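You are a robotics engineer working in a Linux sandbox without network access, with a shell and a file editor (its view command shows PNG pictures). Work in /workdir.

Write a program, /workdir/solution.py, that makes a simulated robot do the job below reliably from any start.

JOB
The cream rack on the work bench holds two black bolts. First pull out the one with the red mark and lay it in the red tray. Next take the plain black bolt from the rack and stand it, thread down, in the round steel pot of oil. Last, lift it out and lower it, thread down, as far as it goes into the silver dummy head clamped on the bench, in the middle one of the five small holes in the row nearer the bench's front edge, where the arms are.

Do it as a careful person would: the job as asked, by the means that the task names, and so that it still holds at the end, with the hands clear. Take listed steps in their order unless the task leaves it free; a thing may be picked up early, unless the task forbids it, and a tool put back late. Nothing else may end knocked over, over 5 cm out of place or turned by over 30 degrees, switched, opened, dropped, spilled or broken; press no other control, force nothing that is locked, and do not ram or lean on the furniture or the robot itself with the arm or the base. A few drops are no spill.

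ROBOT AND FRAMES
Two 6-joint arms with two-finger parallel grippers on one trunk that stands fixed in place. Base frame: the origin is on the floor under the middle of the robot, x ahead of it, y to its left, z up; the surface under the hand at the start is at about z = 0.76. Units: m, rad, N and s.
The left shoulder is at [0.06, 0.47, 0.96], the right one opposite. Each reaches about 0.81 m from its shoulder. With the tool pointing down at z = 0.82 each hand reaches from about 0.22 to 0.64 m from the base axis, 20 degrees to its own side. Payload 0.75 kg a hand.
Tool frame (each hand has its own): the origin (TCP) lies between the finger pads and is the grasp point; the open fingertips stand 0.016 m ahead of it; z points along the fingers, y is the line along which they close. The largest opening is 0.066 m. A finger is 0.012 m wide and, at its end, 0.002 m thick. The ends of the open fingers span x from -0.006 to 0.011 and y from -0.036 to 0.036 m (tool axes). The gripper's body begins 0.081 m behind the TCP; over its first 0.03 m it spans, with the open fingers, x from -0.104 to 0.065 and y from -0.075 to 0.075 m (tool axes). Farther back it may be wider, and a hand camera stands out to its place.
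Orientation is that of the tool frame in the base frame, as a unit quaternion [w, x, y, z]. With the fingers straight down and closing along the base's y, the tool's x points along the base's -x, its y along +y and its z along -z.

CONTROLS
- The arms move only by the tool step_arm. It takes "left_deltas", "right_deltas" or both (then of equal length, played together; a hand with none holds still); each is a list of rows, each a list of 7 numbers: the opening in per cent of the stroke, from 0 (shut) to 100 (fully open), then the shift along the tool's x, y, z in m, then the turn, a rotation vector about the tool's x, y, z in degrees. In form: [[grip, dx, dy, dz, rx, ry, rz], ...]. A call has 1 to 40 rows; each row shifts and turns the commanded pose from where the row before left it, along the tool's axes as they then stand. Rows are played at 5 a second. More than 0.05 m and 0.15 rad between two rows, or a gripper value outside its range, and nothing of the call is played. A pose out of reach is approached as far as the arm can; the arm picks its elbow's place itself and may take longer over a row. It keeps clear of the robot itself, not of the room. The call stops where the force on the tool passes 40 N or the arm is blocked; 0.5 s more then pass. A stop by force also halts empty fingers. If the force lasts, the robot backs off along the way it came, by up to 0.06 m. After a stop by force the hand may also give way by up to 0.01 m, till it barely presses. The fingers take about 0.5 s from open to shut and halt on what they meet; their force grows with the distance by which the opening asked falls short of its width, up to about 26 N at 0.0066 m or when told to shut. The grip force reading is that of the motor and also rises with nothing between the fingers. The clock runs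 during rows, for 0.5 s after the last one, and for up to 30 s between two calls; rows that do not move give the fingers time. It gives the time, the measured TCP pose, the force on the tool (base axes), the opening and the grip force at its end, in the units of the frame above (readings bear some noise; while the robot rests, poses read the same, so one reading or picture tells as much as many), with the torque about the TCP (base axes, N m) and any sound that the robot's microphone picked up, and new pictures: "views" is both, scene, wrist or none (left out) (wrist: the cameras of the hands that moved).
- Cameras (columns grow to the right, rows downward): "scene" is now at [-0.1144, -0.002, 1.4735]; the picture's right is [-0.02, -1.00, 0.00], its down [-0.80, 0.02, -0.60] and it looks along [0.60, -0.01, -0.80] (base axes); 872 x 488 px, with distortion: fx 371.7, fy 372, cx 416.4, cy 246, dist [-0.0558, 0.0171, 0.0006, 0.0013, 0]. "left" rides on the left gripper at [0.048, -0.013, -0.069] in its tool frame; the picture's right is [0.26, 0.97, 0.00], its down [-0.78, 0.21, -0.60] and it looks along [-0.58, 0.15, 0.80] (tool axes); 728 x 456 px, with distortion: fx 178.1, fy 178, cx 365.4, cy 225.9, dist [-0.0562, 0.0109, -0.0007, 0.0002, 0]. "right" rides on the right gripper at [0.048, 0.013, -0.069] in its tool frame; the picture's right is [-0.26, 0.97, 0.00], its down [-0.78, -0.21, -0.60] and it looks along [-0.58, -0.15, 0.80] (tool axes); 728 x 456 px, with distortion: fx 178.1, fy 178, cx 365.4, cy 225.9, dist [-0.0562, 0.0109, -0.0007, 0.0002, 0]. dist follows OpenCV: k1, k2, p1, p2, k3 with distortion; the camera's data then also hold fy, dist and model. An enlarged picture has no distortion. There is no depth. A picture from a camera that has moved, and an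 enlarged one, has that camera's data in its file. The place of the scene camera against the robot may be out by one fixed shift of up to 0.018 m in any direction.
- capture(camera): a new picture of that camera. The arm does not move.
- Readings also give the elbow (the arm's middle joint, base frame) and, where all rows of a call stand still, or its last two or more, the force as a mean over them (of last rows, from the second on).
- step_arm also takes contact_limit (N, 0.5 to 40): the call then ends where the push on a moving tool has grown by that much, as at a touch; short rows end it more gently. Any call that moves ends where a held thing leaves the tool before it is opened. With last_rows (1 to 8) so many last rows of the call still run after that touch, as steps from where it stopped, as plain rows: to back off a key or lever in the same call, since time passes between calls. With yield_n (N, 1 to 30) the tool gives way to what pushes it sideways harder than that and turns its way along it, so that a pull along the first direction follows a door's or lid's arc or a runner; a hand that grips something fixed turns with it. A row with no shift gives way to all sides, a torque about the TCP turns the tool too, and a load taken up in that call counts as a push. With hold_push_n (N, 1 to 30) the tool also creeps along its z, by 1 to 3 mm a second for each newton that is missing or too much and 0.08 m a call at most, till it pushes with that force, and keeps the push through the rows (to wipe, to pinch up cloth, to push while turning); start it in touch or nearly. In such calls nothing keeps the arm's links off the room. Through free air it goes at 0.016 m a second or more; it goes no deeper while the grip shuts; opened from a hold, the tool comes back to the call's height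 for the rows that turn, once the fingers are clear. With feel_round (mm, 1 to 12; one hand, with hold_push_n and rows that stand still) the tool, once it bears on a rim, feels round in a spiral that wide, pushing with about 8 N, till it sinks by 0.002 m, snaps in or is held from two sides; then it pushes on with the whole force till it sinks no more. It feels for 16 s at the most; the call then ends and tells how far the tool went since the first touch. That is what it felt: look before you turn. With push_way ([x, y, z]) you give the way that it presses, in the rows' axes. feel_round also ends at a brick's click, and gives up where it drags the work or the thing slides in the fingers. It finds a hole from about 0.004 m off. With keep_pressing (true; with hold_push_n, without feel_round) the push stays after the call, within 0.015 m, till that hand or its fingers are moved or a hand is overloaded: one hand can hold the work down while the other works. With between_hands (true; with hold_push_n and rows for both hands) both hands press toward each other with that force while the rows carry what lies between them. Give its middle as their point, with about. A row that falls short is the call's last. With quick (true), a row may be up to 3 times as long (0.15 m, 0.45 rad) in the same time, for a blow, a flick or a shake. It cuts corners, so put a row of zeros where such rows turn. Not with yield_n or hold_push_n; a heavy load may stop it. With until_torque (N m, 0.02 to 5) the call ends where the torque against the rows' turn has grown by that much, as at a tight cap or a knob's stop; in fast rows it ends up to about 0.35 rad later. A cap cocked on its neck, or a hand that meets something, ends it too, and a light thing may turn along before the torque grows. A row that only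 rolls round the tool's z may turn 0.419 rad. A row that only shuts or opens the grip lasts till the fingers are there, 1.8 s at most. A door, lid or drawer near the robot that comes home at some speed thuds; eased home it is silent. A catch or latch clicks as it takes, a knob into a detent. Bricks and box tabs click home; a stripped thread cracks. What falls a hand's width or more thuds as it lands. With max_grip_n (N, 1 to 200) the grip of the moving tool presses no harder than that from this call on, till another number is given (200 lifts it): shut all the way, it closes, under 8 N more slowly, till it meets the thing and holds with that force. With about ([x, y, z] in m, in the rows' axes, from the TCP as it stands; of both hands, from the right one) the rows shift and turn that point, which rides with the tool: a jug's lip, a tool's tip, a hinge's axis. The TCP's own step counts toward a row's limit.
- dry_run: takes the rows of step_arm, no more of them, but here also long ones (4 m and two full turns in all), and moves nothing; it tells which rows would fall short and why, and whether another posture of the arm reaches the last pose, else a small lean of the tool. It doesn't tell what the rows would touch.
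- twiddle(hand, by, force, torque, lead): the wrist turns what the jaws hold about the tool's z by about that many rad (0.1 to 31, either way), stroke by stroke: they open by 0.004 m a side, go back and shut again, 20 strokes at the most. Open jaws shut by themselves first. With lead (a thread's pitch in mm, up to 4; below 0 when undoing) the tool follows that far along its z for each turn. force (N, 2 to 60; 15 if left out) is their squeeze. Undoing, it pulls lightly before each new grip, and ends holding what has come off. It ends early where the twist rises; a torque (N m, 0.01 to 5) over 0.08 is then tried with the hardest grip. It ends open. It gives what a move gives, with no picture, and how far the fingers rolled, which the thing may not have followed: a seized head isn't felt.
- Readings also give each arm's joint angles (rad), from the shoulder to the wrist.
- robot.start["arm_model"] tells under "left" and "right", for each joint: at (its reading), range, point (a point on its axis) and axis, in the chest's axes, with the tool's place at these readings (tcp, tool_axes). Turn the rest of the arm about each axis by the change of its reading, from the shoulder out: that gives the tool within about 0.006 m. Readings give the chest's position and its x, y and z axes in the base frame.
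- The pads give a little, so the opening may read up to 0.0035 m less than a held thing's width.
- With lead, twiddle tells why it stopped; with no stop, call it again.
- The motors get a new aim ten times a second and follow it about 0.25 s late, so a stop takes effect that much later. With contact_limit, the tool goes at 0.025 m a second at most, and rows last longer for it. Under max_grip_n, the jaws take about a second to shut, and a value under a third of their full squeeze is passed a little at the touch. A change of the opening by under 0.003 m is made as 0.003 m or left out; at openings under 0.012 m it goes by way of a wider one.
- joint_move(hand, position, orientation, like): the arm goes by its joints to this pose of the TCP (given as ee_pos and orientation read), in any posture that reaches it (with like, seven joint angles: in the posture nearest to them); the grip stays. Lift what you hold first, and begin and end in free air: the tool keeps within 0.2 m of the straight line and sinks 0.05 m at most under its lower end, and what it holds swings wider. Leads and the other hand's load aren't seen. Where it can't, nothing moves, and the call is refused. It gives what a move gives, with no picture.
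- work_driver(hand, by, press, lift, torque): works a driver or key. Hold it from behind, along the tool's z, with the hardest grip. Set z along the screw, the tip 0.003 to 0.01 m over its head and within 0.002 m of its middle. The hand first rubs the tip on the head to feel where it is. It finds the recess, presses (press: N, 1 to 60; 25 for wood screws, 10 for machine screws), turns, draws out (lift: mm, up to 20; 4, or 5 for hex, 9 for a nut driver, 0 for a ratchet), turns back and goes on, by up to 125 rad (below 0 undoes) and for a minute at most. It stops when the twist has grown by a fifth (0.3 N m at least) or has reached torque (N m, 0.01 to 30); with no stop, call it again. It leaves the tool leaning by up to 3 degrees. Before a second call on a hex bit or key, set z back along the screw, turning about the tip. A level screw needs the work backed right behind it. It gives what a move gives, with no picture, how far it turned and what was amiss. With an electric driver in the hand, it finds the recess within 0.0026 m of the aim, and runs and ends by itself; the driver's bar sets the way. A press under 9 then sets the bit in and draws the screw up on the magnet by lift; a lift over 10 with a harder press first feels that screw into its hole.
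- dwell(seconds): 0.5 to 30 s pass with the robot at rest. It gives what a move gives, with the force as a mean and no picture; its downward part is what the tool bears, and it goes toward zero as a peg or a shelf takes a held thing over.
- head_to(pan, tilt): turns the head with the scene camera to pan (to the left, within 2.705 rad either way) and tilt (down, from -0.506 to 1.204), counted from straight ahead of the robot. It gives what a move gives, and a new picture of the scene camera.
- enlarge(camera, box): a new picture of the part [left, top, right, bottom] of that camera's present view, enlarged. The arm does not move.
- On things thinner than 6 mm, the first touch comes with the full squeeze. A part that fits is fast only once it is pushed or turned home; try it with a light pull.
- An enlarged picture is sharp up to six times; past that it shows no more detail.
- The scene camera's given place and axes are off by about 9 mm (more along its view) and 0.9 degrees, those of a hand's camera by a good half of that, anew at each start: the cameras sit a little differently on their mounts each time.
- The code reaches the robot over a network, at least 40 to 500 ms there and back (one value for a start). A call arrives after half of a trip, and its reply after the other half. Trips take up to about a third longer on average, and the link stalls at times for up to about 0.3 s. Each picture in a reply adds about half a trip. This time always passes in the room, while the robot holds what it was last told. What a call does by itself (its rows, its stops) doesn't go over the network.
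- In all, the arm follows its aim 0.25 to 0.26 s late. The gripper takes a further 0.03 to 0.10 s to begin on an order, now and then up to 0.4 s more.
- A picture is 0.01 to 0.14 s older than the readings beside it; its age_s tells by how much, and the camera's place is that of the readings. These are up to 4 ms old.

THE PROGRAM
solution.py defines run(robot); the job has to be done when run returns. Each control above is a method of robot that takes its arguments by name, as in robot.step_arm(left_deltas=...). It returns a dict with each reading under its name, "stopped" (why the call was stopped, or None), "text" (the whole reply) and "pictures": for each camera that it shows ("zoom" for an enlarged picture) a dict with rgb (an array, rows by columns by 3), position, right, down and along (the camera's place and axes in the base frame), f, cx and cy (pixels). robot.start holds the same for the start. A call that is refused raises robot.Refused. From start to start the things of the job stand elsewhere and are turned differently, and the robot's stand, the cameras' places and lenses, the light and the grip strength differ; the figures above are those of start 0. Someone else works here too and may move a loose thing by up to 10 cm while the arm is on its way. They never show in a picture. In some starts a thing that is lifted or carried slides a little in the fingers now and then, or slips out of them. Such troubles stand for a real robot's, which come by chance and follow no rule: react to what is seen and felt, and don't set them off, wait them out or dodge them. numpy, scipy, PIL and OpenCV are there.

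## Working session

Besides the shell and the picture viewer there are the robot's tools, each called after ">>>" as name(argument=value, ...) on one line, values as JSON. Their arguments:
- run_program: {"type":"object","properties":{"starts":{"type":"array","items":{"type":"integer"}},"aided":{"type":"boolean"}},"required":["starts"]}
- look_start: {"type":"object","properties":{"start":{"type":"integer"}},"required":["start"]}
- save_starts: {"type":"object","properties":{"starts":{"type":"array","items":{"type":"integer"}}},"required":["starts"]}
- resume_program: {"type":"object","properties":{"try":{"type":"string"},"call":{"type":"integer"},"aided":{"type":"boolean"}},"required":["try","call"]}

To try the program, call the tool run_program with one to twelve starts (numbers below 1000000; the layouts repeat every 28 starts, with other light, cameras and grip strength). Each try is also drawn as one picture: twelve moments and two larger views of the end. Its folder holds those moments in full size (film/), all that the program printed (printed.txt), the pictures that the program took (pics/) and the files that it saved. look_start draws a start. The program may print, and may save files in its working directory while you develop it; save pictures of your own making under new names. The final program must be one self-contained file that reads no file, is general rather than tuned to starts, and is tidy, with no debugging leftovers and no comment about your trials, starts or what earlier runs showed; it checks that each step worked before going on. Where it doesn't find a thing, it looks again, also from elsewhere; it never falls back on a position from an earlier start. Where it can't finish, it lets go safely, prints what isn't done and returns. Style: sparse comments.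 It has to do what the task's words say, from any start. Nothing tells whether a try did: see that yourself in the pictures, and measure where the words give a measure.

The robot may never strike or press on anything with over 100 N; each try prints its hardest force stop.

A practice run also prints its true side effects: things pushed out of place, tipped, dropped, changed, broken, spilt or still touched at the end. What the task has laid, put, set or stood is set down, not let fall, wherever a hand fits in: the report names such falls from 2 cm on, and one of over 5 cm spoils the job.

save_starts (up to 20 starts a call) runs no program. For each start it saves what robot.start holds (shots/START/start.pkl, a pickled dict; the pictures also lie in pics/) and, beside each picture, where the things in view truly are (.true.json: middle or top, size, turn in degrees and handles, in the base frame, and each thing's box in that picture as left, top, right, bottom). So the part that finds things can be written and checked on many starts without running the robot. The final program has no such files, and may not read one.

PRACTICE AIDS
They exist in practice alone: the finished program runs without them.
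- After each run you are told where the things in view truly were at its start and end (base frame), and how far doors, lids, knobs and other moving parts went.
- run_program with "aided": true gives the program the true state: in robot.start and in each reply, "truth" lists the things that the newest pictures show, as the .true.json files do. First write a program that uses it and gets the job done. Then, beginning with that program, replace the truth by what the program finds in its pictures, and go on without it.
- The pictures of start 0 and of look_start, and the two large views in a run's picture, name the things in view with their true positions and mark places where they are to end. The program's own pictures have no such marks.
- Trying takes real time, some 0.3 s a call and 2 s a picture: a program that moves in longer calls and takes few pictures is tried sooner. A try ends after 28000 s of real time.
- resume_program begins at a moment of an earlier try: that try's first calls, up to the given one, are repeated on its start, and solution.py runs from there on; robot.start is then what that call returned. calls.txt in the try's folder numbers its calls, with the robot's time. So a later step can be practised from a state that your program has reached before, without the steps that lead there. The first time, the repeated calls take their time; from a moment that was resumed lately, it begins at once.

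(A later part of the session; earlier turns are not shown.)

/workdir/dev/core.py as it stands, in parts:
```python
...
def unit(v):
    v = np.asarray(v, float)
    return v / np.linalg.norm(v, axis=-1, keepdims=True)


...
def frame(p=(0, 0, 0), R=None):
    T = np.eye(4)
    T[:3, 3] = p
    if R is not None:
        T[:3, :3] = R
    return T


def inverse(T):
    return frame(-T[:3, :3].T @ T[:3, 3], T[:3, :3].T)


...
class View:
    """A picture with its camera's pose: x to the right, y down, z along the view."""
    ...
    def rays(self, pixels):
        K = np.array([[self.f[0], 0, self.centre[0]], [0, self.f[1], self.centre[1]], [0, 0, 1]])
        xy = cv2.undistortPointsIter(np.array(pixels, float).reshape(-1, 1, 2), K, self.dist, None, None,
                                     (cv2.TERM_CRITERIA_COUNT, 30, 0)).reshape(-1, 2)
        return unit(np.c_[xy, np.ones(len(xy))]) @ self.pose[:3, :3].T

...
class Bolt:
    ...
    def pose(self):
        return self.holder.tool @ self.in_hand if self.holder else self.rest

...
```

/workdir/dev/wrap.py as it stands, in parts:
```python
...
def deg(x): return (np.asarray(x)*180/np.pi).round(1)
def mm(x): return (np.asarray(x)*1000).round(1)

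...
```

View /workdir/tmp/m.png

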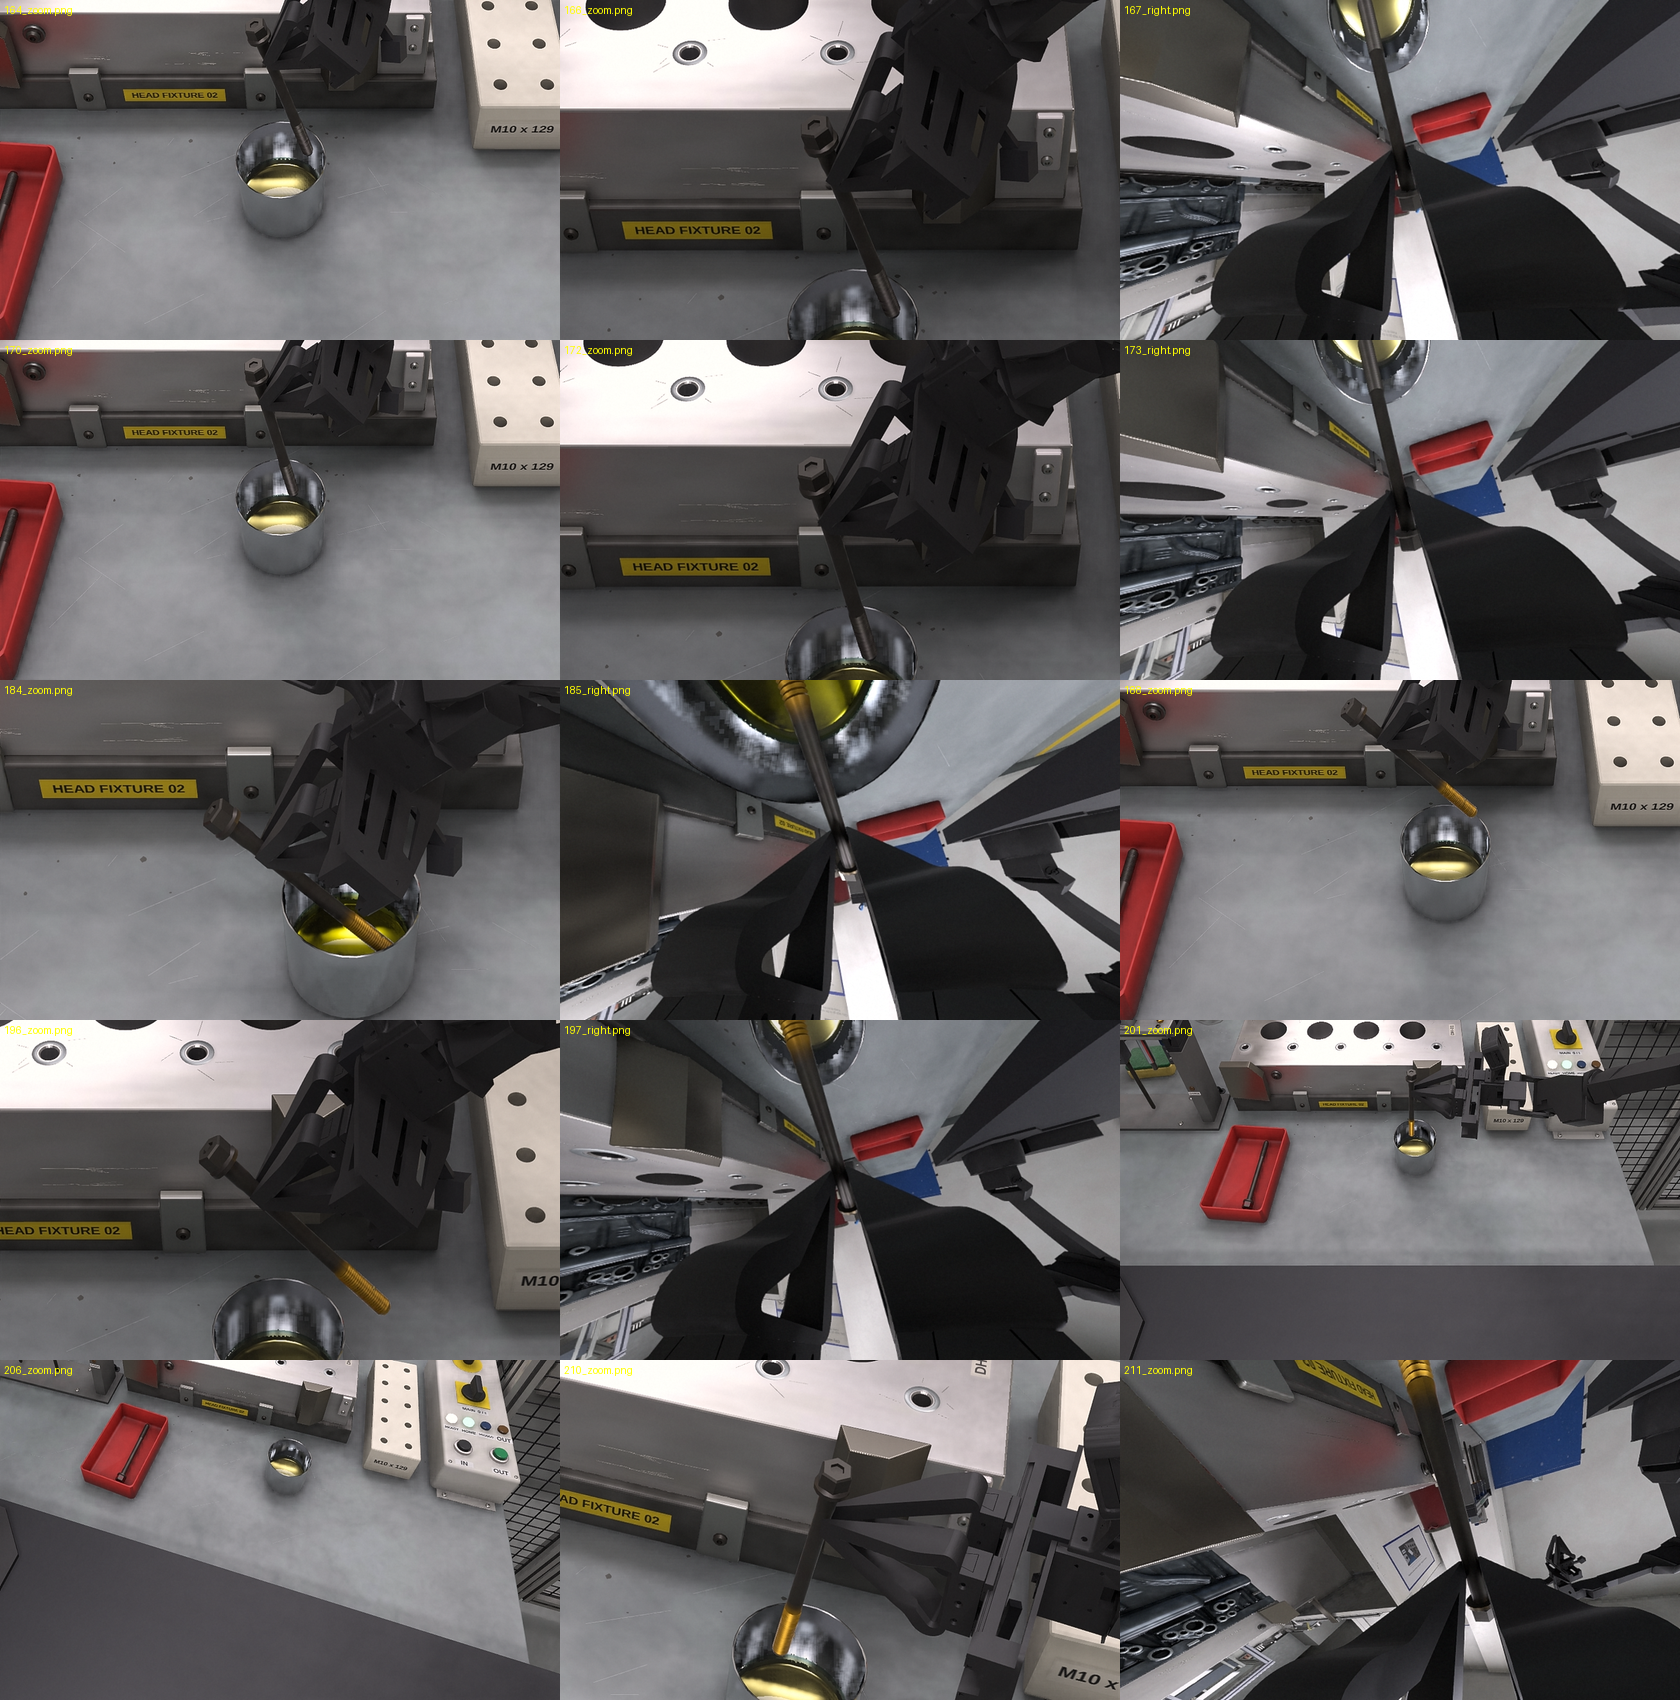

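```bash
cd /workdir && cat > tmp/t_p1.py <<'F'
import sys,json,glob; sys.path.insert(0,'/workdir/dev')
import numpy as np, core
from core import *
from wrap import mm,deg
from PIL import Image
run='061_start6110'
def load(n):
    f=glob.glob(f'/workdir/runs/{run}/pics/{n:03d}_*.png')[0]
    d=json.load(open(f[:-4]+'.json')); d['rgb']=np.asarray(Image.open(f).convert('RGB')); return d
mount=frame([0.048,0.013,-0.069],np.column_stack([[-0.26,0.97,0],[-0.78,-0.21,-0.6],[-0.58,-0.15,0.8]]))
U,_,V=np.linalg.svd(mount[:3,:3]); mount[:3,:3]=U@V
# pixel picks (in the 560x340 tiles): head top, tip
picks={166:((258,128),(335,315)),172:((251,128),(309,316)),184:((215,135),(392,268)),196:((212,133),(388,288))}
for s,h in ((166,167),(172,173),(184,185),(196,197)):
    S,H=View('scene',load(s)),View('right',load(h))
    tool=H.pose@inverse(mount)
    out=[]
    for p in picks[s]:
        r=S.rays([np.array(p)*np.array(S.grey.shape[::-1])/[560,340]])[0]
        t=(tool[:3,3]-S.eye)@tool[:3,1]/(r@tool[:3,1]); out.append(S.eye+t*r)
    head,tip=out; ax=unit(head-tip)
    print(s,'TCP',mm(tool[:3,3]),'pitch',deg(np.arcsin(-tool[2,2])),'az',deg(np.arctan2(tool[1,2],tool[0,2])),'head',mm(head),'tip',mm(tip),'len',mm(np.linalg.norm(head-tip)),'lean',deg(np.arccos(ax[2])),'slant',deg(np.arcsin(-ax@tool[:3,2])),'h',mm((tool[:3,3]-tip)@ax))
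F
python3 tmp/t_p1.py; grep -h "ease" runs/05[578]*/log.txt | wc -l; for f in runs/05[578]*/log.txt; do sed -n '/== stand_in_pot/,/== set_in_head/p' $f | awk '/seized/{s=1} s&&/ease/{n++} s&&/measure/{if(n)printf "%d ",n; n=0} END{print ""}'; done
```

```text
166 TCP [418.6  38.6 939.1] pitch 51.4 az 78.4 head [417.1  47.1 982. ] tip [420.9   8.1 837. ] len 150.2 lean 15.1 slant 36.8 h 106.6
172 TCP [417.8  41.6 933.6] pitch 46.3 az 79.1 head [416.3  49.8 980.3] tip [421.   22.7 832.8] len 150.1 lean 10.6 slant 36.3 h 102.6
184 TCP [415.5  41.4 849.4] pitch 47.8 az 80.1 head [416.6  67.8 891.2] tip [410.  -30.4 790.4] len 140.9 lean 44.3 slant 3.7 h 92.6
196 TCP [408.5   3.1 935.1] pitch 47.4 az 79.6 head [409.7  29.3 972.7] tip [403.4 -68.9 864.4] len 146.4 lean 42.3 slant 5.3 h 100.9
111
2 
2 
1 
1 2 
1 1 
1 
1 
1 
3 2 
1 
```

```bash
cd /workdir && cmp solution.py tmp/fallback_061.py && echo same && wc -l solution.py src/*.py && ls runs | tail -5
```

```text
same
  1835 solution.py
   245 src/a_kin.py
   332 src/b_cal.py
   243 src/b_see.py
   136 src/c_arm.py
   169 src/d_cell.py
   155 src/e_plan.py
   542 src/f_job.py
    15 src/g_run.py
  3672 total
061_start6229
061_start6259
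061_start6289
061_start6318
061_start6348
```

```bash
cd /workdir && cat src/f_job.py
```

```text
# ---------------------------------------------------------------- handling bolts

class Handler(Cell):
    """Finds, picks up, hands over and carries bolts."""

    # Cost, height over the tip, slant, and how far ahead of the TCP the bolt is.
    GRIPS = [(cost, grip_of(height, slant * DEG, ahead)) for cost, height, slant, ahead in (
        (0, 0.064, 30, 0.003), (0, 0.08, 30, 0.002), (0, 0.095, 35, 0.002), (0.5, 0.103, 35, 0.002),
        (1, 0.108, 35, 0.004), (0.5, 0.066, 45, 0.002), (0.5, 0.085, 50, 0.002), (1.5, 0.1, 50, 0.004),
        (1.5, 0.07, 25, 0.007), (2, 0.11, 35, 0.008), (3, 0.11, 22, 0.007))]
    TIP_GRIPS = [(cost + 2 * (height < 0.05), grip_of(height, slant * DEG, 0.012))
                 for height in (0.035, 0.06, 0.085, 0.11) for cost, slant in ((0, 30), (1, 10), (8, -15), (8, -40))]
    HANDOVER_COST, ASIDE_COST = 5.0, 30.0
    # Spreads for measure_bolt.
    HELD = (0.003, 0.0008, 0.006, 6 * DEG, 0.6 * DEG)
    DIPPED = (0.003, 0.0008, 0.0007, 6 * DEG, 0.6 * DEG)
    RESTING = (0.002, 0.002, 0.0006, 1.5 * DEG, 1.5 * DEG)
    ROLLED = (0.001, 0.025, 0.006, DEG, 12 * DEG)
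    STOOD = (0.003, 0.003, 0.0006, 3 * DEG, 3 * DEG)
    SUNK = (0.0005, 0.0005, 0.01, 0.5 * DEG, 0.5 * DEG)
    ADRIFT = (0.008, 0.008, 0.008, 8 * DEG, 8 * DEG)

    def screened(self, view, spare):
        dark = [part for bolt in self.bolts.values() if bolt is not spare for part in bolt.boxes()]
        if spare.lost:  # the fence beyond the bench's end looks like bolts
            dark.append(box(self.cal.place('rack'), (-1, -2, BENCH - RACK_TOP - 0.01), (1, -0.19, BENCH - RACK_TOP)))
        return view.screen(self.furniture(0), dark)

    def sight_of(self, point):
        return self.aimed('scene').eye, point

    def scene_views(self, points):
        """Views of the points as things stand, then with the arms aside and the head turned."""
        yield self.look('scene', points, 0.03)
        for arm in self.arms.values():
            self.park(arm)
        for pan in (0.3, -0.3, 0.0):
            self.turn_head(pan, 0.85)
            yield self.look('scene', points, 0.03)

    def outlooks(self, points):
        return itertools.chain(self.scene_views(points), self.hand_views(points, 0.26, 0.03))

    def tour(self, first):
        """Views of the bench from the hands, part by part, beginning at that place."""
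        places = sorted(lattice((0.33, -0.3, BENCH), (0.6, 0.3, BENCH), 0.31), key=lambda p: np.linalg.norm(p - first))
        for p in (first, *places):
            yield from itertools.islice(self.hand_views(p, 0.24, 0.22), 1)

    def hand_views(self, points, distance, margin):
        """Views of the points from each free hand, the nearer one first, and past the other arm where that can be."""
        points = np.reshape(points, (-1, 3))
        point = points.mean(0)

        def hidden(T):
            eye = (T @ self.mount[arm.hand])[:3, 3]
            return (ray_lengths(eye, unit(points - eye), self.arms[OTHER[arm.hand]].boxes()) < 9).sum()

        for arm in sorted(self.arms.values(), key=lambda arm: np.linalg.norm(SHOULDER[arm.hand] - point)):
            poses = [backed(pointing(point, bearing(arm.hand, point) + swerve * DEG, pitch * DEG), distance + more)
                     for swerve, pitches in ((0, (80, 65, 50)), (-30, (65, 35)), (30, (65, 35)))
                     for more in (0, 0.05, 0.1) for pitch in pitches]
            q = next((q for T in sorted(poses, key=hidden) for q in postures(arm.hand, T)
                      if strain(q) < 2 and self.room(arm.hand, q) > 0.04), None)
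            if not arm.held and q is not None:
                arm.grip(STROKE)
                self.travel(arm, q)
                self.call('dwell', seconds=0.5)
                view = self.look(arm.hand, points, margin)
                self.park(arm)
                yield view

    def search(self, bolt):
        """Find a bolt that has fallen or been moved."""
        last = np.clip(bolt.ends.mean(0), (0.3, -0.45, BENCH), (0.7, 0.55, BENCH + 0.03))
        self.turn_head(0.0, 0.85)
        for points, views, fit in self.leads(bolt, last):
            views.append(self.screened(self.look('scene', points, 0.06), bolt))
            for view in self.hand_views(points, 0.17, 0.05):
                views.append(self.screened(view, bolt))
                pose = fit(views)
                if pose is not None:
                    bolt.rest, bolt.lost, bolt.either_way = settled(pose, view.eye, self.furniture(0)), False, True
                    return
        raise Trouble(f'the {bolt.name} bolt is not in sight')

    def leads(self, bolt, last):
        """Places where a lost bolt may be, each with the views so far and the way to fit it to them."""
        if np.linalg.norm(last[:2] - self.pot[:2, 3]) < 0.08:
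            mouth = apply(self.pot, lattice((-0.04, -0.04, 0), (0.04, 0.04, 0.02), 1))
            yield mouth, [], lambda views: fit_leaning(views, self.pot)
        boxes = self.furniture(0)
        scene = (self.look('scene', p, 0.22).keep_changes(self.bare_bench) for p in (last, None))
        for view in itertools.chain(scene, self.tour(last)):
            rough = spot_bolt(self.screened(view, bolt), boxes)
            if rough is not None:
                ends, so_far = apply(rough, BOLT_ENDS), [] if view.camera == 'scene' else [view]
                yield ends, so_far, lambda views: triangulate_bolt(views, view.eye, ends, boxes)

    def views_of(self, bolt, *hands):
        self.call('dwell', seconds=0.5)
        if bolt.holder:
            bolt.holder.check_load()
        return [self.screened(self.look(camera, bolt.ends, 0.035), bolt) for camera in ('scene', *hands)]

    def measure(self, bolt, views, spread):
        """Correct what is known of the bolt's pose. Tells whether the views show it."""
        pose, merit = measure_bolt(views, bolt.pose, spread)
        reverse = False
        if bolt.either_way:
            turned, rival = measure_bolt(views, bolt.pose @ END_FOR_END, spread)
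            reverse = turned is not None and rival > merit + 1.5
            bolt.either_way = pose is None or abs(rival - merit) < 3
            pose = turned if reverse else pose
        if pose is not None and bolt.holder:
            bolt.in_hand = inverse(bolt.holder.tool) @ pose
        elif pose is not None:
            bolt.rest = settled(pose, views[-1].eye, self.furniture(0))
        if reverse:
            raise Trouble(f'the {bolt.name} bolt is the other way round')
        return pose is not None

    def sighted(self, bolt, spread=RESTING, *hands):
        """Measure a resting bolt, with more views while its place is hidden. If it is not there, it is lost."""
        views, more = self.views_of(bolt, *hands), self.outlooks(bolt.ends)
        while not self.measure(bolt, views, spread):
            view = next(more, None) if sum(map(bolt.shown_in, views)) < 32 else None
            if view is None:
                bolt.lost, bolt.snug = True, False
                return False
            views.append(self.screened(view, bolt))
        return True

    def rated_grips(self, bolt, goal, grips):
        """For each hand the grips, each with the cost of getting from it to the goal."""
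        boxes = self.obstacles(None, bolt)

        def direct(grips):
            return {hand: [best_stance(hand, [grip], goal, boxes, 0.09) for grip in grips] for hand in HANDS}

        def indirect(hand, grip):
            onward = [s.cost for s in takers[OTHER[hand]] if s and room_between(grip, s.in_hand) > 0.004]
            return self.HANDOVER_COST + min(onward, default=self.ASIDE_COST)

        takers = direct(self.GRIPS)
        stances = takers if grips is self.GRIPS else direct(grips)
        return {hand: [(min(stance.cost if stance else np.inf, cost + indirect(hand, grip)), grip)
                       for (cost, grip), stance in zip(grips, stances[hand])] for hand in HANDS}

    def way_out(self, bolt):
        """The shift that frees a resting bolt: upwards, and away from what its lower end leans against."""
        axis, lower = bolt.pose[:3, 2], min(bolt.ends, key=lambda end: end[2])
        on_head = (np.abs(apply(inverse(self.cal.place('head')), lower)[:2]) < (0.1, 0.23)).all()
        rise = max((HEAD_TOP if on_head else RACK_TOP) + 0.028 - lower[2], 0.03)
        return rise * (UP + 0.5 * axis[2] * axis * [1, 1, 0])

    def seize(self, bolt, stance):
        """Look at the bolt from close by, bring the fingers round it and shut them."""
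        arm = self.arms[stance.hand]
        arm.grip(stance.opening)
        expected, spread = bolt.pose, self.HELD if bolt.holder else self.RESTING if bolt.snug else self.ADRIFT
        earlier = self.views_of(bolt) if spread is self.ADRIFT else []
        self.go(arm, backed(stance.tool), stance.q)
        views = self.views_of(bolt, arm.hand)
        if not self.measure(bolt, views, spread):
            bolt.lost, bolt.snug = not bolt.holder, False
            raise Trouble(f'the {bolt.name} bolt is not where it was')
        if earlier and bolt.shown_in(views[0]) < 12:  # the hand's view alone leaves the depth loose
            self.measure(bolt, earlier + views, spread)
        T = refit(stance.tool, stance.in_hand, bolt.pose)
        hand = hand_points(arm.hand, round(1000 * stance.opening))
        planned, room = (clearance(apply(pose, hand), self.furniture(0)) for pose in (stance.tool, T))
        if np.linalg.norm(gap(stance.tool, T) * [1, 1, 1, 0.1, 0.1, 0.1]) > 0.012 or room < min(planned, 0) - 0.002:
            raise Trouble(f'the {bolt.name} bolt is {np.linalg.norm(gap(expected, bolt.pose)[:3]):.3f} m off its place')
        self.cal.joints_for(arm.hand, shifted(T, stance.lift), stance.q)  # raises if the lift is out of reach
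        for tolerance in (0.002, 0.003, 0.006):
            if arm.ease(backed(T, 0.04), backed(T, 0.03)) or arm.glide(T):
                raise Trouble(f'the {arm.hand} hand was stopped before the {bolt.name} bolt')
            if np.linalg.norm(gap(T, arm.tool)[:3] * [1, 1, 0.7]) < tolerance:
                break
            arm.glide(backed(T, 0.04))
        else:
            raise Trouble(f'the {arm.hand} hand does not get to the {bolt.name} bolt')
        self.clamp(bolt, arm)

    def clamp(self, bolt, arm):
        pose = bolt.pose
        arm.grip(0)
        if not 0.006 < arm.width < 0.0125:
            self.withdraw(arm)
            raise Trouble(f'the {arm.hand} hand did not close on the shank of the {bolt.name} bolt')
        if bolt.holder:
            self.release(bolt)
        tip, axis = (inverse(arm.tool) @ pose)[:3, [3, 2]].T
        bolt.in_hand = frame(tip * [1, 0, 1], turn([0, np.arctan2(axis[0], axis[2]), 0]))
        bolt.holder, arm.held = arm, bolt
        bolt.snug = bolt.set_down = False

    def release(self, bolt, opening=OPENING):
        arm = bolt.holder
        bolt.let_go()
        bolt.set_down = True
        arm.grip(opening)

    def withdraw(self, arm, opening=OPENING):
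        if arm.opening < opening:
            arm.grip(opening)
        arm.glide(backed(arm.tool))

    def pick_up(self, bolt, goal):
        """Take a resting bolt: well within the fingers if there is room, else by their tips, brushing its floor."""
        manners = (self.GRIPS, OPENING, 0), (self.TIP_GRIPS, 0.02, 0.002), (self.TIP_GRIPS, 0.017, 0.005)
        for grips, opening, brush in manners:
            source = Goal([(0, bolt.pose)], self.way_out(bolt), opening, self.sight_of(bolt.ends.mean(0)))
            boxes = [(shifted(T, -brush * UP), half) for T, half in self.obstacles(None, bolt)]
            rated = self.rated_grips(bolt, goal, grips)
            stances = [best_stance(hand, rated[hand], source, boxes) for hand in HANDS]
            stance = min(filter(None, stances), key=lambda s: s.cost, default=None)
            if stance:
                break
        else:
            raise Trouble(f'no hand can get at the {bolt.name} bolt')
        self.park(self.arms[OTHER[stance.hand]])
        self.seize(bolt, stance)
        if bolt.holder.glide(shifted(bolt.holder.tool, stance.lift), step=0.008):
            raise Trouble(f'the {bolt.name} bolt does not come free')

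    def hand_over(self, bolt, goal):
        giver, taker = bolt.holder, self.arms[OTHER[bolt.holder.hand]]
        across = flat(np.sign(SHOULDER[taker.hand][1]) * 80 * DEG)
        grips = [(cost, grip) for cost, grip in self.rated_grips(bolt, goal, self.GRIPS)[taker.hand]
                 if cost < self.ASIDE_COST and room_between(bolt.in_hand, grip) > 0]
        boxes, plans = self.obstacles(None, bolt), []
        for x, y in ((0.38, 0), (0.36, 0.06), (0.36, -0.06)):
            place = [(0, frame((x, y, POT_RIM + 0.06)))]
            facing = Goal(place, 0 * UP, taste=lambda T: -30 * unit(T[:3, 2] * [1, 1, 0]) @ across)
            offer = best_stance(giver.hand, [(0, bolt.in_hand)], facing, boxes)
            giver_boxes = offer and arm_boxes(giver.hand, links(giver.hand, offer.q), giver.width)
            take = offer and best_stance(taker.hand, grips, Goal(place, 0 * UP), boxes + giver_boxes)
            if take:
                plans.append((offer.cost + take.cost, offer, take))
        if not plans:
            return self.set_aside(bolt)
        _, offer, take = min(plans, key=lambda plan: plan[0])
        self.park(taker)
        self.go(giver, offer.tool, offer.q)
        self.check_hold(bolt)
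        self.seize(bolt, take._replace(tool=refit(take.tool, take.in_hand, bolt.pose)))
        self.withdraw(giver)
        self.park(giver)

    def set_aside(self, bolt):
        """Lay the held bolt on a free part of the bench."""
        arm, boxes = bolt.holder, self.obstacles(None, bolt)
        places = lattice((0.29, -0.35, BENCH), (0.37, 0.35, BENCH), 0.1)
        spots = [lying(p, flat(way * DEG)) for p in places for way in range(0, 360, 60)]
        rooms = [clearance(apply(T, BOLT_POINTS), boxes[1:]) for T in spots]
        poses = [(100 * max(0.05 - room, 0) + 500 * rise, shifted(T, rise * UP))
                 for T, room in zip(spots, rooms) if room > 0.02 for rise in (0.006, 0.013)]
        stance = best_stance(arm.hand, [(0, bolt.in_hand)], Goal(poses, 0.05 * UP, 0.018), boxes)
        if stance is None:
            raise Trouble(f'there is no place to lay the {bolt.name} bolt aside')
        self.park(self.arms[OTHER[arm.hand]])
        self.go(arm, shifted(stance.tool, 0.05 * UP), stance.q)
        self.lower(bolt, stance.tool)
        bolt.rest = lying(np.r_[bolt.ends.mean(0)[:2], BENCH], bolt.pose[:3, 2])

    def check_hold(self, bolt, spread=HELD):
        views = self.views_of(bolt, bolt.holder.hand)
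        if bolt.shown_in(views[0]) < 4:  # one view alone can miss a slide in the fingers
            views += [self.screened(view, bolt) for view in self.hand_views(bolt.ends, 0.26, 0.03)]
        if not self.measure(bolt, views, spread):
            raise Trouble(f'the {bolt.name} bolt does not show in the {bolt.holder.hand} hand')

    def carry(self, bolt, goal_now, look_again):
        """Bring the bolt over its goal, and see both from there. Gives the tool's pose at the goal."""
        for _ in range(6):
            goal = goal_now()
            if not bolt.holder:
                self.pick_up(bolt, goal)
            arm = bolt.holder
            stance = best_stance(arm.hand, [(0, bolt.in_hand)], goal, self.obstacles(None, bolt))
            if stance is None:
                self.hand_over(bolt, goal)
                continue
            self.park(self.arms[OTHER[arm.hand]])
            self.go(arm, shifted(stance.tool, goal.lift), stance.q)
            above = arm.q
            look_again()
            if np.abs(arm.q - above).max() > 0.05:  # the arm had to clear the view
                self.travel(arm, above)
            self.check_hold(bolt)
            planned = stance.tool @ stance.in_hand
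            pose = min((pose for _, pose in goal_now().poses), key=lambda p: np.linalg.norm(p[:3, 3] - planned[:3, 3]))
            T = refit(stance.tool, bolt.in_hand, pose)
            if np.linalg.norm(gap(stance.tool, T) * [1, 1, 1, 0.1, 0.1, 0.1]) < 0.008:
                return T
        raise Trouble(f'the {bolt.name} bolt cannot be brought to its place')

    def steady(self, bolt, T, tolerance):
        """Bring the held bolt down to where it is with the tool at T, its ends within the tolerance."""
        arm = bolt.holder
        ends = apply(bolt.in_hand, [(0, 0, 0), 0.07 * UP])
        for _ in range(6):
            if arm.ease(T, shifted(T, -0.012 * UP)):
                raise Trouble(f'the {arm.hand} arm was stopped')
            miss = apply(arm.tool, ends) - apply(T, ends)
            if np.linalg.norm(miss * [1, 1, 0.3], axis=1).max() < tolerance:
                break

    def lower(self, bolt, T):
        """Lay the bolt down with the tool at T, and leave it."""
        arm = bolt.holder
        self.steady(bolt, shifted(T, 0.04 * UP), 0.0025)
        if arm.glide(T, step=0.008) or np.linalg.norm(arm.tool[:3, 3] - T[:3, 3]) > 0.006:
            raise Trouble(f'the {bolt.name} bolt does not go down to its place')
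        self.release(bolt, 0.018)
        self.withdraw(arm, 0.018)
        arm.glide(shifted(arm.tool, 0.04 * UP))


# ---------------------------------------------------------------- the job

class Job(Handler):

    ATTEMPTS = 15

    def prepare(self):
        for arm in self.arms.values():
            arm.anchor(arm.q)
            self.park(arm)
        self.cal, self.bolts = Calibration(), {}
        self.survey()
        for arm in self.arms.values():
            self.calibrate(arm)
            self.park(arm)
        self.bare_bench = self.turn_head(0.0, 0.85)
        self.find_bolts()
        self.find('tray')
        self.find('pot')

    def find_bolts(self):
        """Find the two bolts in the rack and tell them apart by the red band on one head."""
        holes = apply(self.cal.place('rack'), HOLES['rack'][:, :3])
        tips = holes + (RACK_FLOOR - RACK_TOP) * UP
        for view in self.outlooks(np.vstack([holes, tips + BOLT_LENGTH * UP])):
            self.learn(view)
            found = []
            for _ in range(2):
                view.screen(self.fixtures(), [part for bolt in found for part in bolt.boxes()])
                evidence, sight = bolt_evidence(view, tips, np.tile(UP, (len(tips), 1)), 0.002)
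                best = np.argmax(evidence - 0.25 * sight)
                if evidence[best] > max(0.4 * sight[best], 3):
                    found.append(Bolt('', frame(tips[best])))
            redness = [band_redness(view, bolt.pose) for bolt in found]
            if len(found) == 2 and max(redness) > 0.3 > min(redness):
                for bolt, red in zip(found, redness):
                    bolt.name, bolt.snug = 'red-marked' if red > 0.3 else 'plain', True
                    self.bolts[bolt.name] = bolt
                return
        raise Trouble('the rack does not show one red-marked and one plain bolt')

    def find(self, name):
        """Find the tray or the pot: first where it was last seen, then anywhere on the bench."""
        last, finder = getattr(self, name), {'tray': find_tray, 'pot': find_pot}[name]
        place = np.array([0.35, 0, BENCH]) if last is None else last[:3, 3] - 0.02 * UP
        near = [] if last is None else [self.look('scene', place, 0.14)]
        wide = self.scene_views(lattice((0.2, -0.4, BENCH), (0.55, 0.45, BENCH), 1))
        for view in itertools.chain(near, wide, self.tour(place)):
            bolts = [part for bolt in self.bolts.values() for part in bolt.boxes()]
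            found = finder(view.screen(self.fixtures(), bolts))
            if found is not None:
                return setattr(self, name, found)
        raise Trouble(f'the {name} is not in sight')

    def tray_goal(self):
        poses = [(abs(swerve) / 30 + 150 * (rise - 0.007),
                  self.tray @ frame((TRAY_FLOOR - TRAY_RIM + rise) * UP, turn((swerve + end) * DEG * UP))
                  @ frame((-0.073, 0, 0), turn([0, 84 * DEG, 0])))
                 for swerve in (-15, 0, 15) for end in (0, 180) for rise in (0.007, 0.013)]
        return Goal(poses, 0.05 * UP, 0.018, self.sight_of(self.tray[:3, 3]))

    def pot_goal(self):
        return Goal([(0, frame((*self.pot[:2, 3], POT_FLOOR)))], 0.09 * UP, sight=self.sight_of(self.pot[:3, 3]))

    def hole(self):
        """The frame at the mouth of the middle hole in the head's front row."""
        head = self.cal.place('head')
        middles = [head @ frame((x, y, 0)) for x, y, _, radius in HOLES['head'] if y == 0 and radius < 0.01]
        return min(middles, key=lambda T: T[0, 3])

    def hole_goal(self):
        hole = self.hole()
        eye, mouth = self.sight_of(hole[:3, 3])
        view = unit((mouth - eye) * [1, 1, 0])
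        poses = [(cost, hole @ frame(-depth * UP)) for cost, depth in ((0, 0.088), (2, 0.084))]
        return Goal(poses, 0.115 * UP, sight=(eye, mouth), taste=lambda T: 4 * (1 - abs(T[:3, 1] @ view)))

    def lay_in_tray(self):
        bolt = self.bolts['red-marked']
        T = self.carry(bolt, self.tray_goal, lambda: self.find('tray'))
        arm = bolt.holder
        self.lower(bolt, T)
        self.find('tray')
        way = self.tray[:3, 0] * np.sign(self.tray[:3, 0] @ bolt.pose[:3, 2])
        bolt.rest = lying(self.tray[:3, 3] + (TRAY_FLOOR - TRAY_RIM) * UP, way)
        self.confirm(bolt, self.in_tray, self.ROLLED, arm.hand)

    def in_tray(self, bolt):
        ends = apply(inverse(self.tray), bolt.ends)
        return (np.abs(ends[:, :2]) < TRAY_HALF + 0.003).all() and (ends[:, 2] < -0.015).all()

    def confirm(self, bolt, test, spread, *hands):
        """See that the released bolt is where it should be."""
        if not self.sighted(bolt, spread, *hands):
            raise Trouble(f'the {bolt.name} bolt does not show where it was let go')
        if not test(bolt):
            raise Trouble(f'the {bolt.name} bolt did not stay in its place')

    def stand_in_pot(self):
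        bolt = self.bolts['plain']
        T = self.carry(bolt, self.pot_goal, lambda: self.find('pot'))
        arm, upright = bolt.holder, frame((*self.pot[:2, 3], POT_FLOOR - 0.002))
        if arm.glide(shifted(T, 0.025 * UP), step=0.008):
            raise Trouble('the plain bolt does not go down into the pot')
        for _ in range(4):
            self.steady(bolt, shifted(T, 0.012 * UP), 0.0012)
            self.check_hold(bolt, self.DIPPED)
            T = refit(T, bolt.in_hand, upright)
            if bolt.lean < 1.2 * DEG:
                break
        if arm.glide(T, step=0.003, free=False) or bolt.pose[2, 3] > POT_FLOOR + 0.005:
            raise Trouble("the plain bolt does not reach the pot's floor")
        self.release(bolt, 0.017)  # the fingers stop the bolt if it rocks
        bolt.rest, bolt.set_down = frame((*bolt.pose[:2, 3], POT_FLOOR)), False
        self.call('dwell', seconds=2)
        self.withdraw(arm)
        self.find('pot')
        self.confirm(bolt, self.in_pot, self.STOOD, arm.hand)
        bolt.snug = True

    def in_pot(self, bolt):
        tip = bolt.pose[:3, 3]
        return np.linalg.norm(tip[:2] - self.pot[:2, 3]) < POT_RADIUS + 0.005 and tip[2] < POT_FLOOR + 0.01

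    def set_in_head(self):
        bolt = self.bolts['plain']
        T = self.carry(bolt, self.hole_goal, lambda: None)
        arm = bolt.holder

        def at(depth):
            return refit(T, bolt.in_hand, self.hole() @ frame(-depth * UP))

        def tip():
            return apply(inverse(self.hole()), bolt.pose[:3, 3])

        for _ in range(8):
            self.steady(bolt, at(-0.008), 0.0009)
            views = self.views_of(bolt, arm.hand)
            for view in views:
                self.learn(view)
            if not self.measure(bolt, views, self.HELD):
                raise Trouble('the plain bolt does not show over the hole')
            if np.linalg.norm(tip()[:2]) < 0.0012 and tip()[2] > 0.002:
                if not arm.glide(at(0.008), step=0.003, free=False) and tip()[2] < -0.004:
                    break
                arm.glide(at(-0.015))
        else:
            raise Trouble('the plain bolt does not find the hole')
        room = clearance(apply(at(0.08), hand_points(arm.hand, round(1000 * OPENING))), self.fixtures())
        depth = min(0.08 + room - 0.002, HOLE_DEPTH)
        for stage in (0.04, 0.07, depth):
            if arm.glide(at(stage), step=0.005, free=False) or tip()[2] > 0.007 - stage:
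                raise Trouble('the plain bolt sticks in the hole')
        self.release(bolt)
        self.call('dwell', seconds=1)
        self.withdraw(arm, 0.036)
        bolt.rest = self.hole() @ frame(-HOLE_DEPTH * UP)
        self.park(arm)
        self.confirm(bolt, self.in_hole, self.SUNK)

    def in_hole(self, bolt):
        top = apply(inverse(self.hole()), bolt.ends[1])
        return np.linalg.norm(top[:2]) < 0.005 and top[2] < BOLT_LENGTH - HOLE_DEPTH + 0.004

    def clear_hands(self):
        """Get both hands into free air, and the empty ones out of the way."""
        for arm in sorted(self.arms.values(), key=lambda arm: arm.held is not None):
            with contextlib.suppress(Trouble):
                if arm.held and arm.held.ends[:, 2].min() < HEAD_TOP + 0.01:
                    arm.glide(shifted(arm.tool, self.way_out(arm.held)), step=0.008)
                elif not arm.held and clearance(arm.points(), self.obstacles(arm.hand)) < 0.015:
                    self.withdraw(arm)
            if not arm.held:
                self.park(arm)

    def recover(self):
        """Take stock after a mishap."""
        self.clear_hands()
        self.find('tray')
        self.find('pot')
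        for bolt in self.bolts.values():
            if not bolt.holder and not bolt.lost:
                self.sighted(bolt)
        for bolt in self.bolts.values():
            if bolt.lost:
                self.search(bolt)

    def give_up(self):
        """Let go of what is held: on a free part of the bench, or else lowered where it is."""
        self.persist(self.clear_hands)
        for arm in self.arms.values():
            with contextlib.suppress(Trouble):
                if arm.held:
                    self.set_aside(arm.held)
            with contextlib.suppress(Trouble):
                while arm.held:
                    room = clearance(np.vstack([arm.points(), apply(arm.held.pose, BOLT_POINTS)]), self.furniture(0))
                    height = arm.tool[2, 3]
                    stopped = room < 0.004 or arm.glide(shifted(arm.tool, -room * UP), step=0.008)
                    if stopped or arm.tool[2, 3] > height - 0.001:
                        break
            if arm.held:
                self.release(arm.held, 0.018)
        self.persist(self.clear_hands)

    def persist(self, step, name=None, in_place=None, fresh=True):
        """Try the step till it has worked. A bolt that fell into its place is left there only in the end."""
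        for attempt in range(self.ATTEMPTS):
            try:
                if name and (attempt or not fresh):
                    self.recover()
                    bolt = self.bolts[name]
                    if not bolt.holder and in_place(bolt) and (bolt.set_down or attempt > 3):
                        return True
                step()
                return True
            except (Trouble, self.robot.Refused) as trouble:
                print(f'Trouble: {trouble}')
        return False
```

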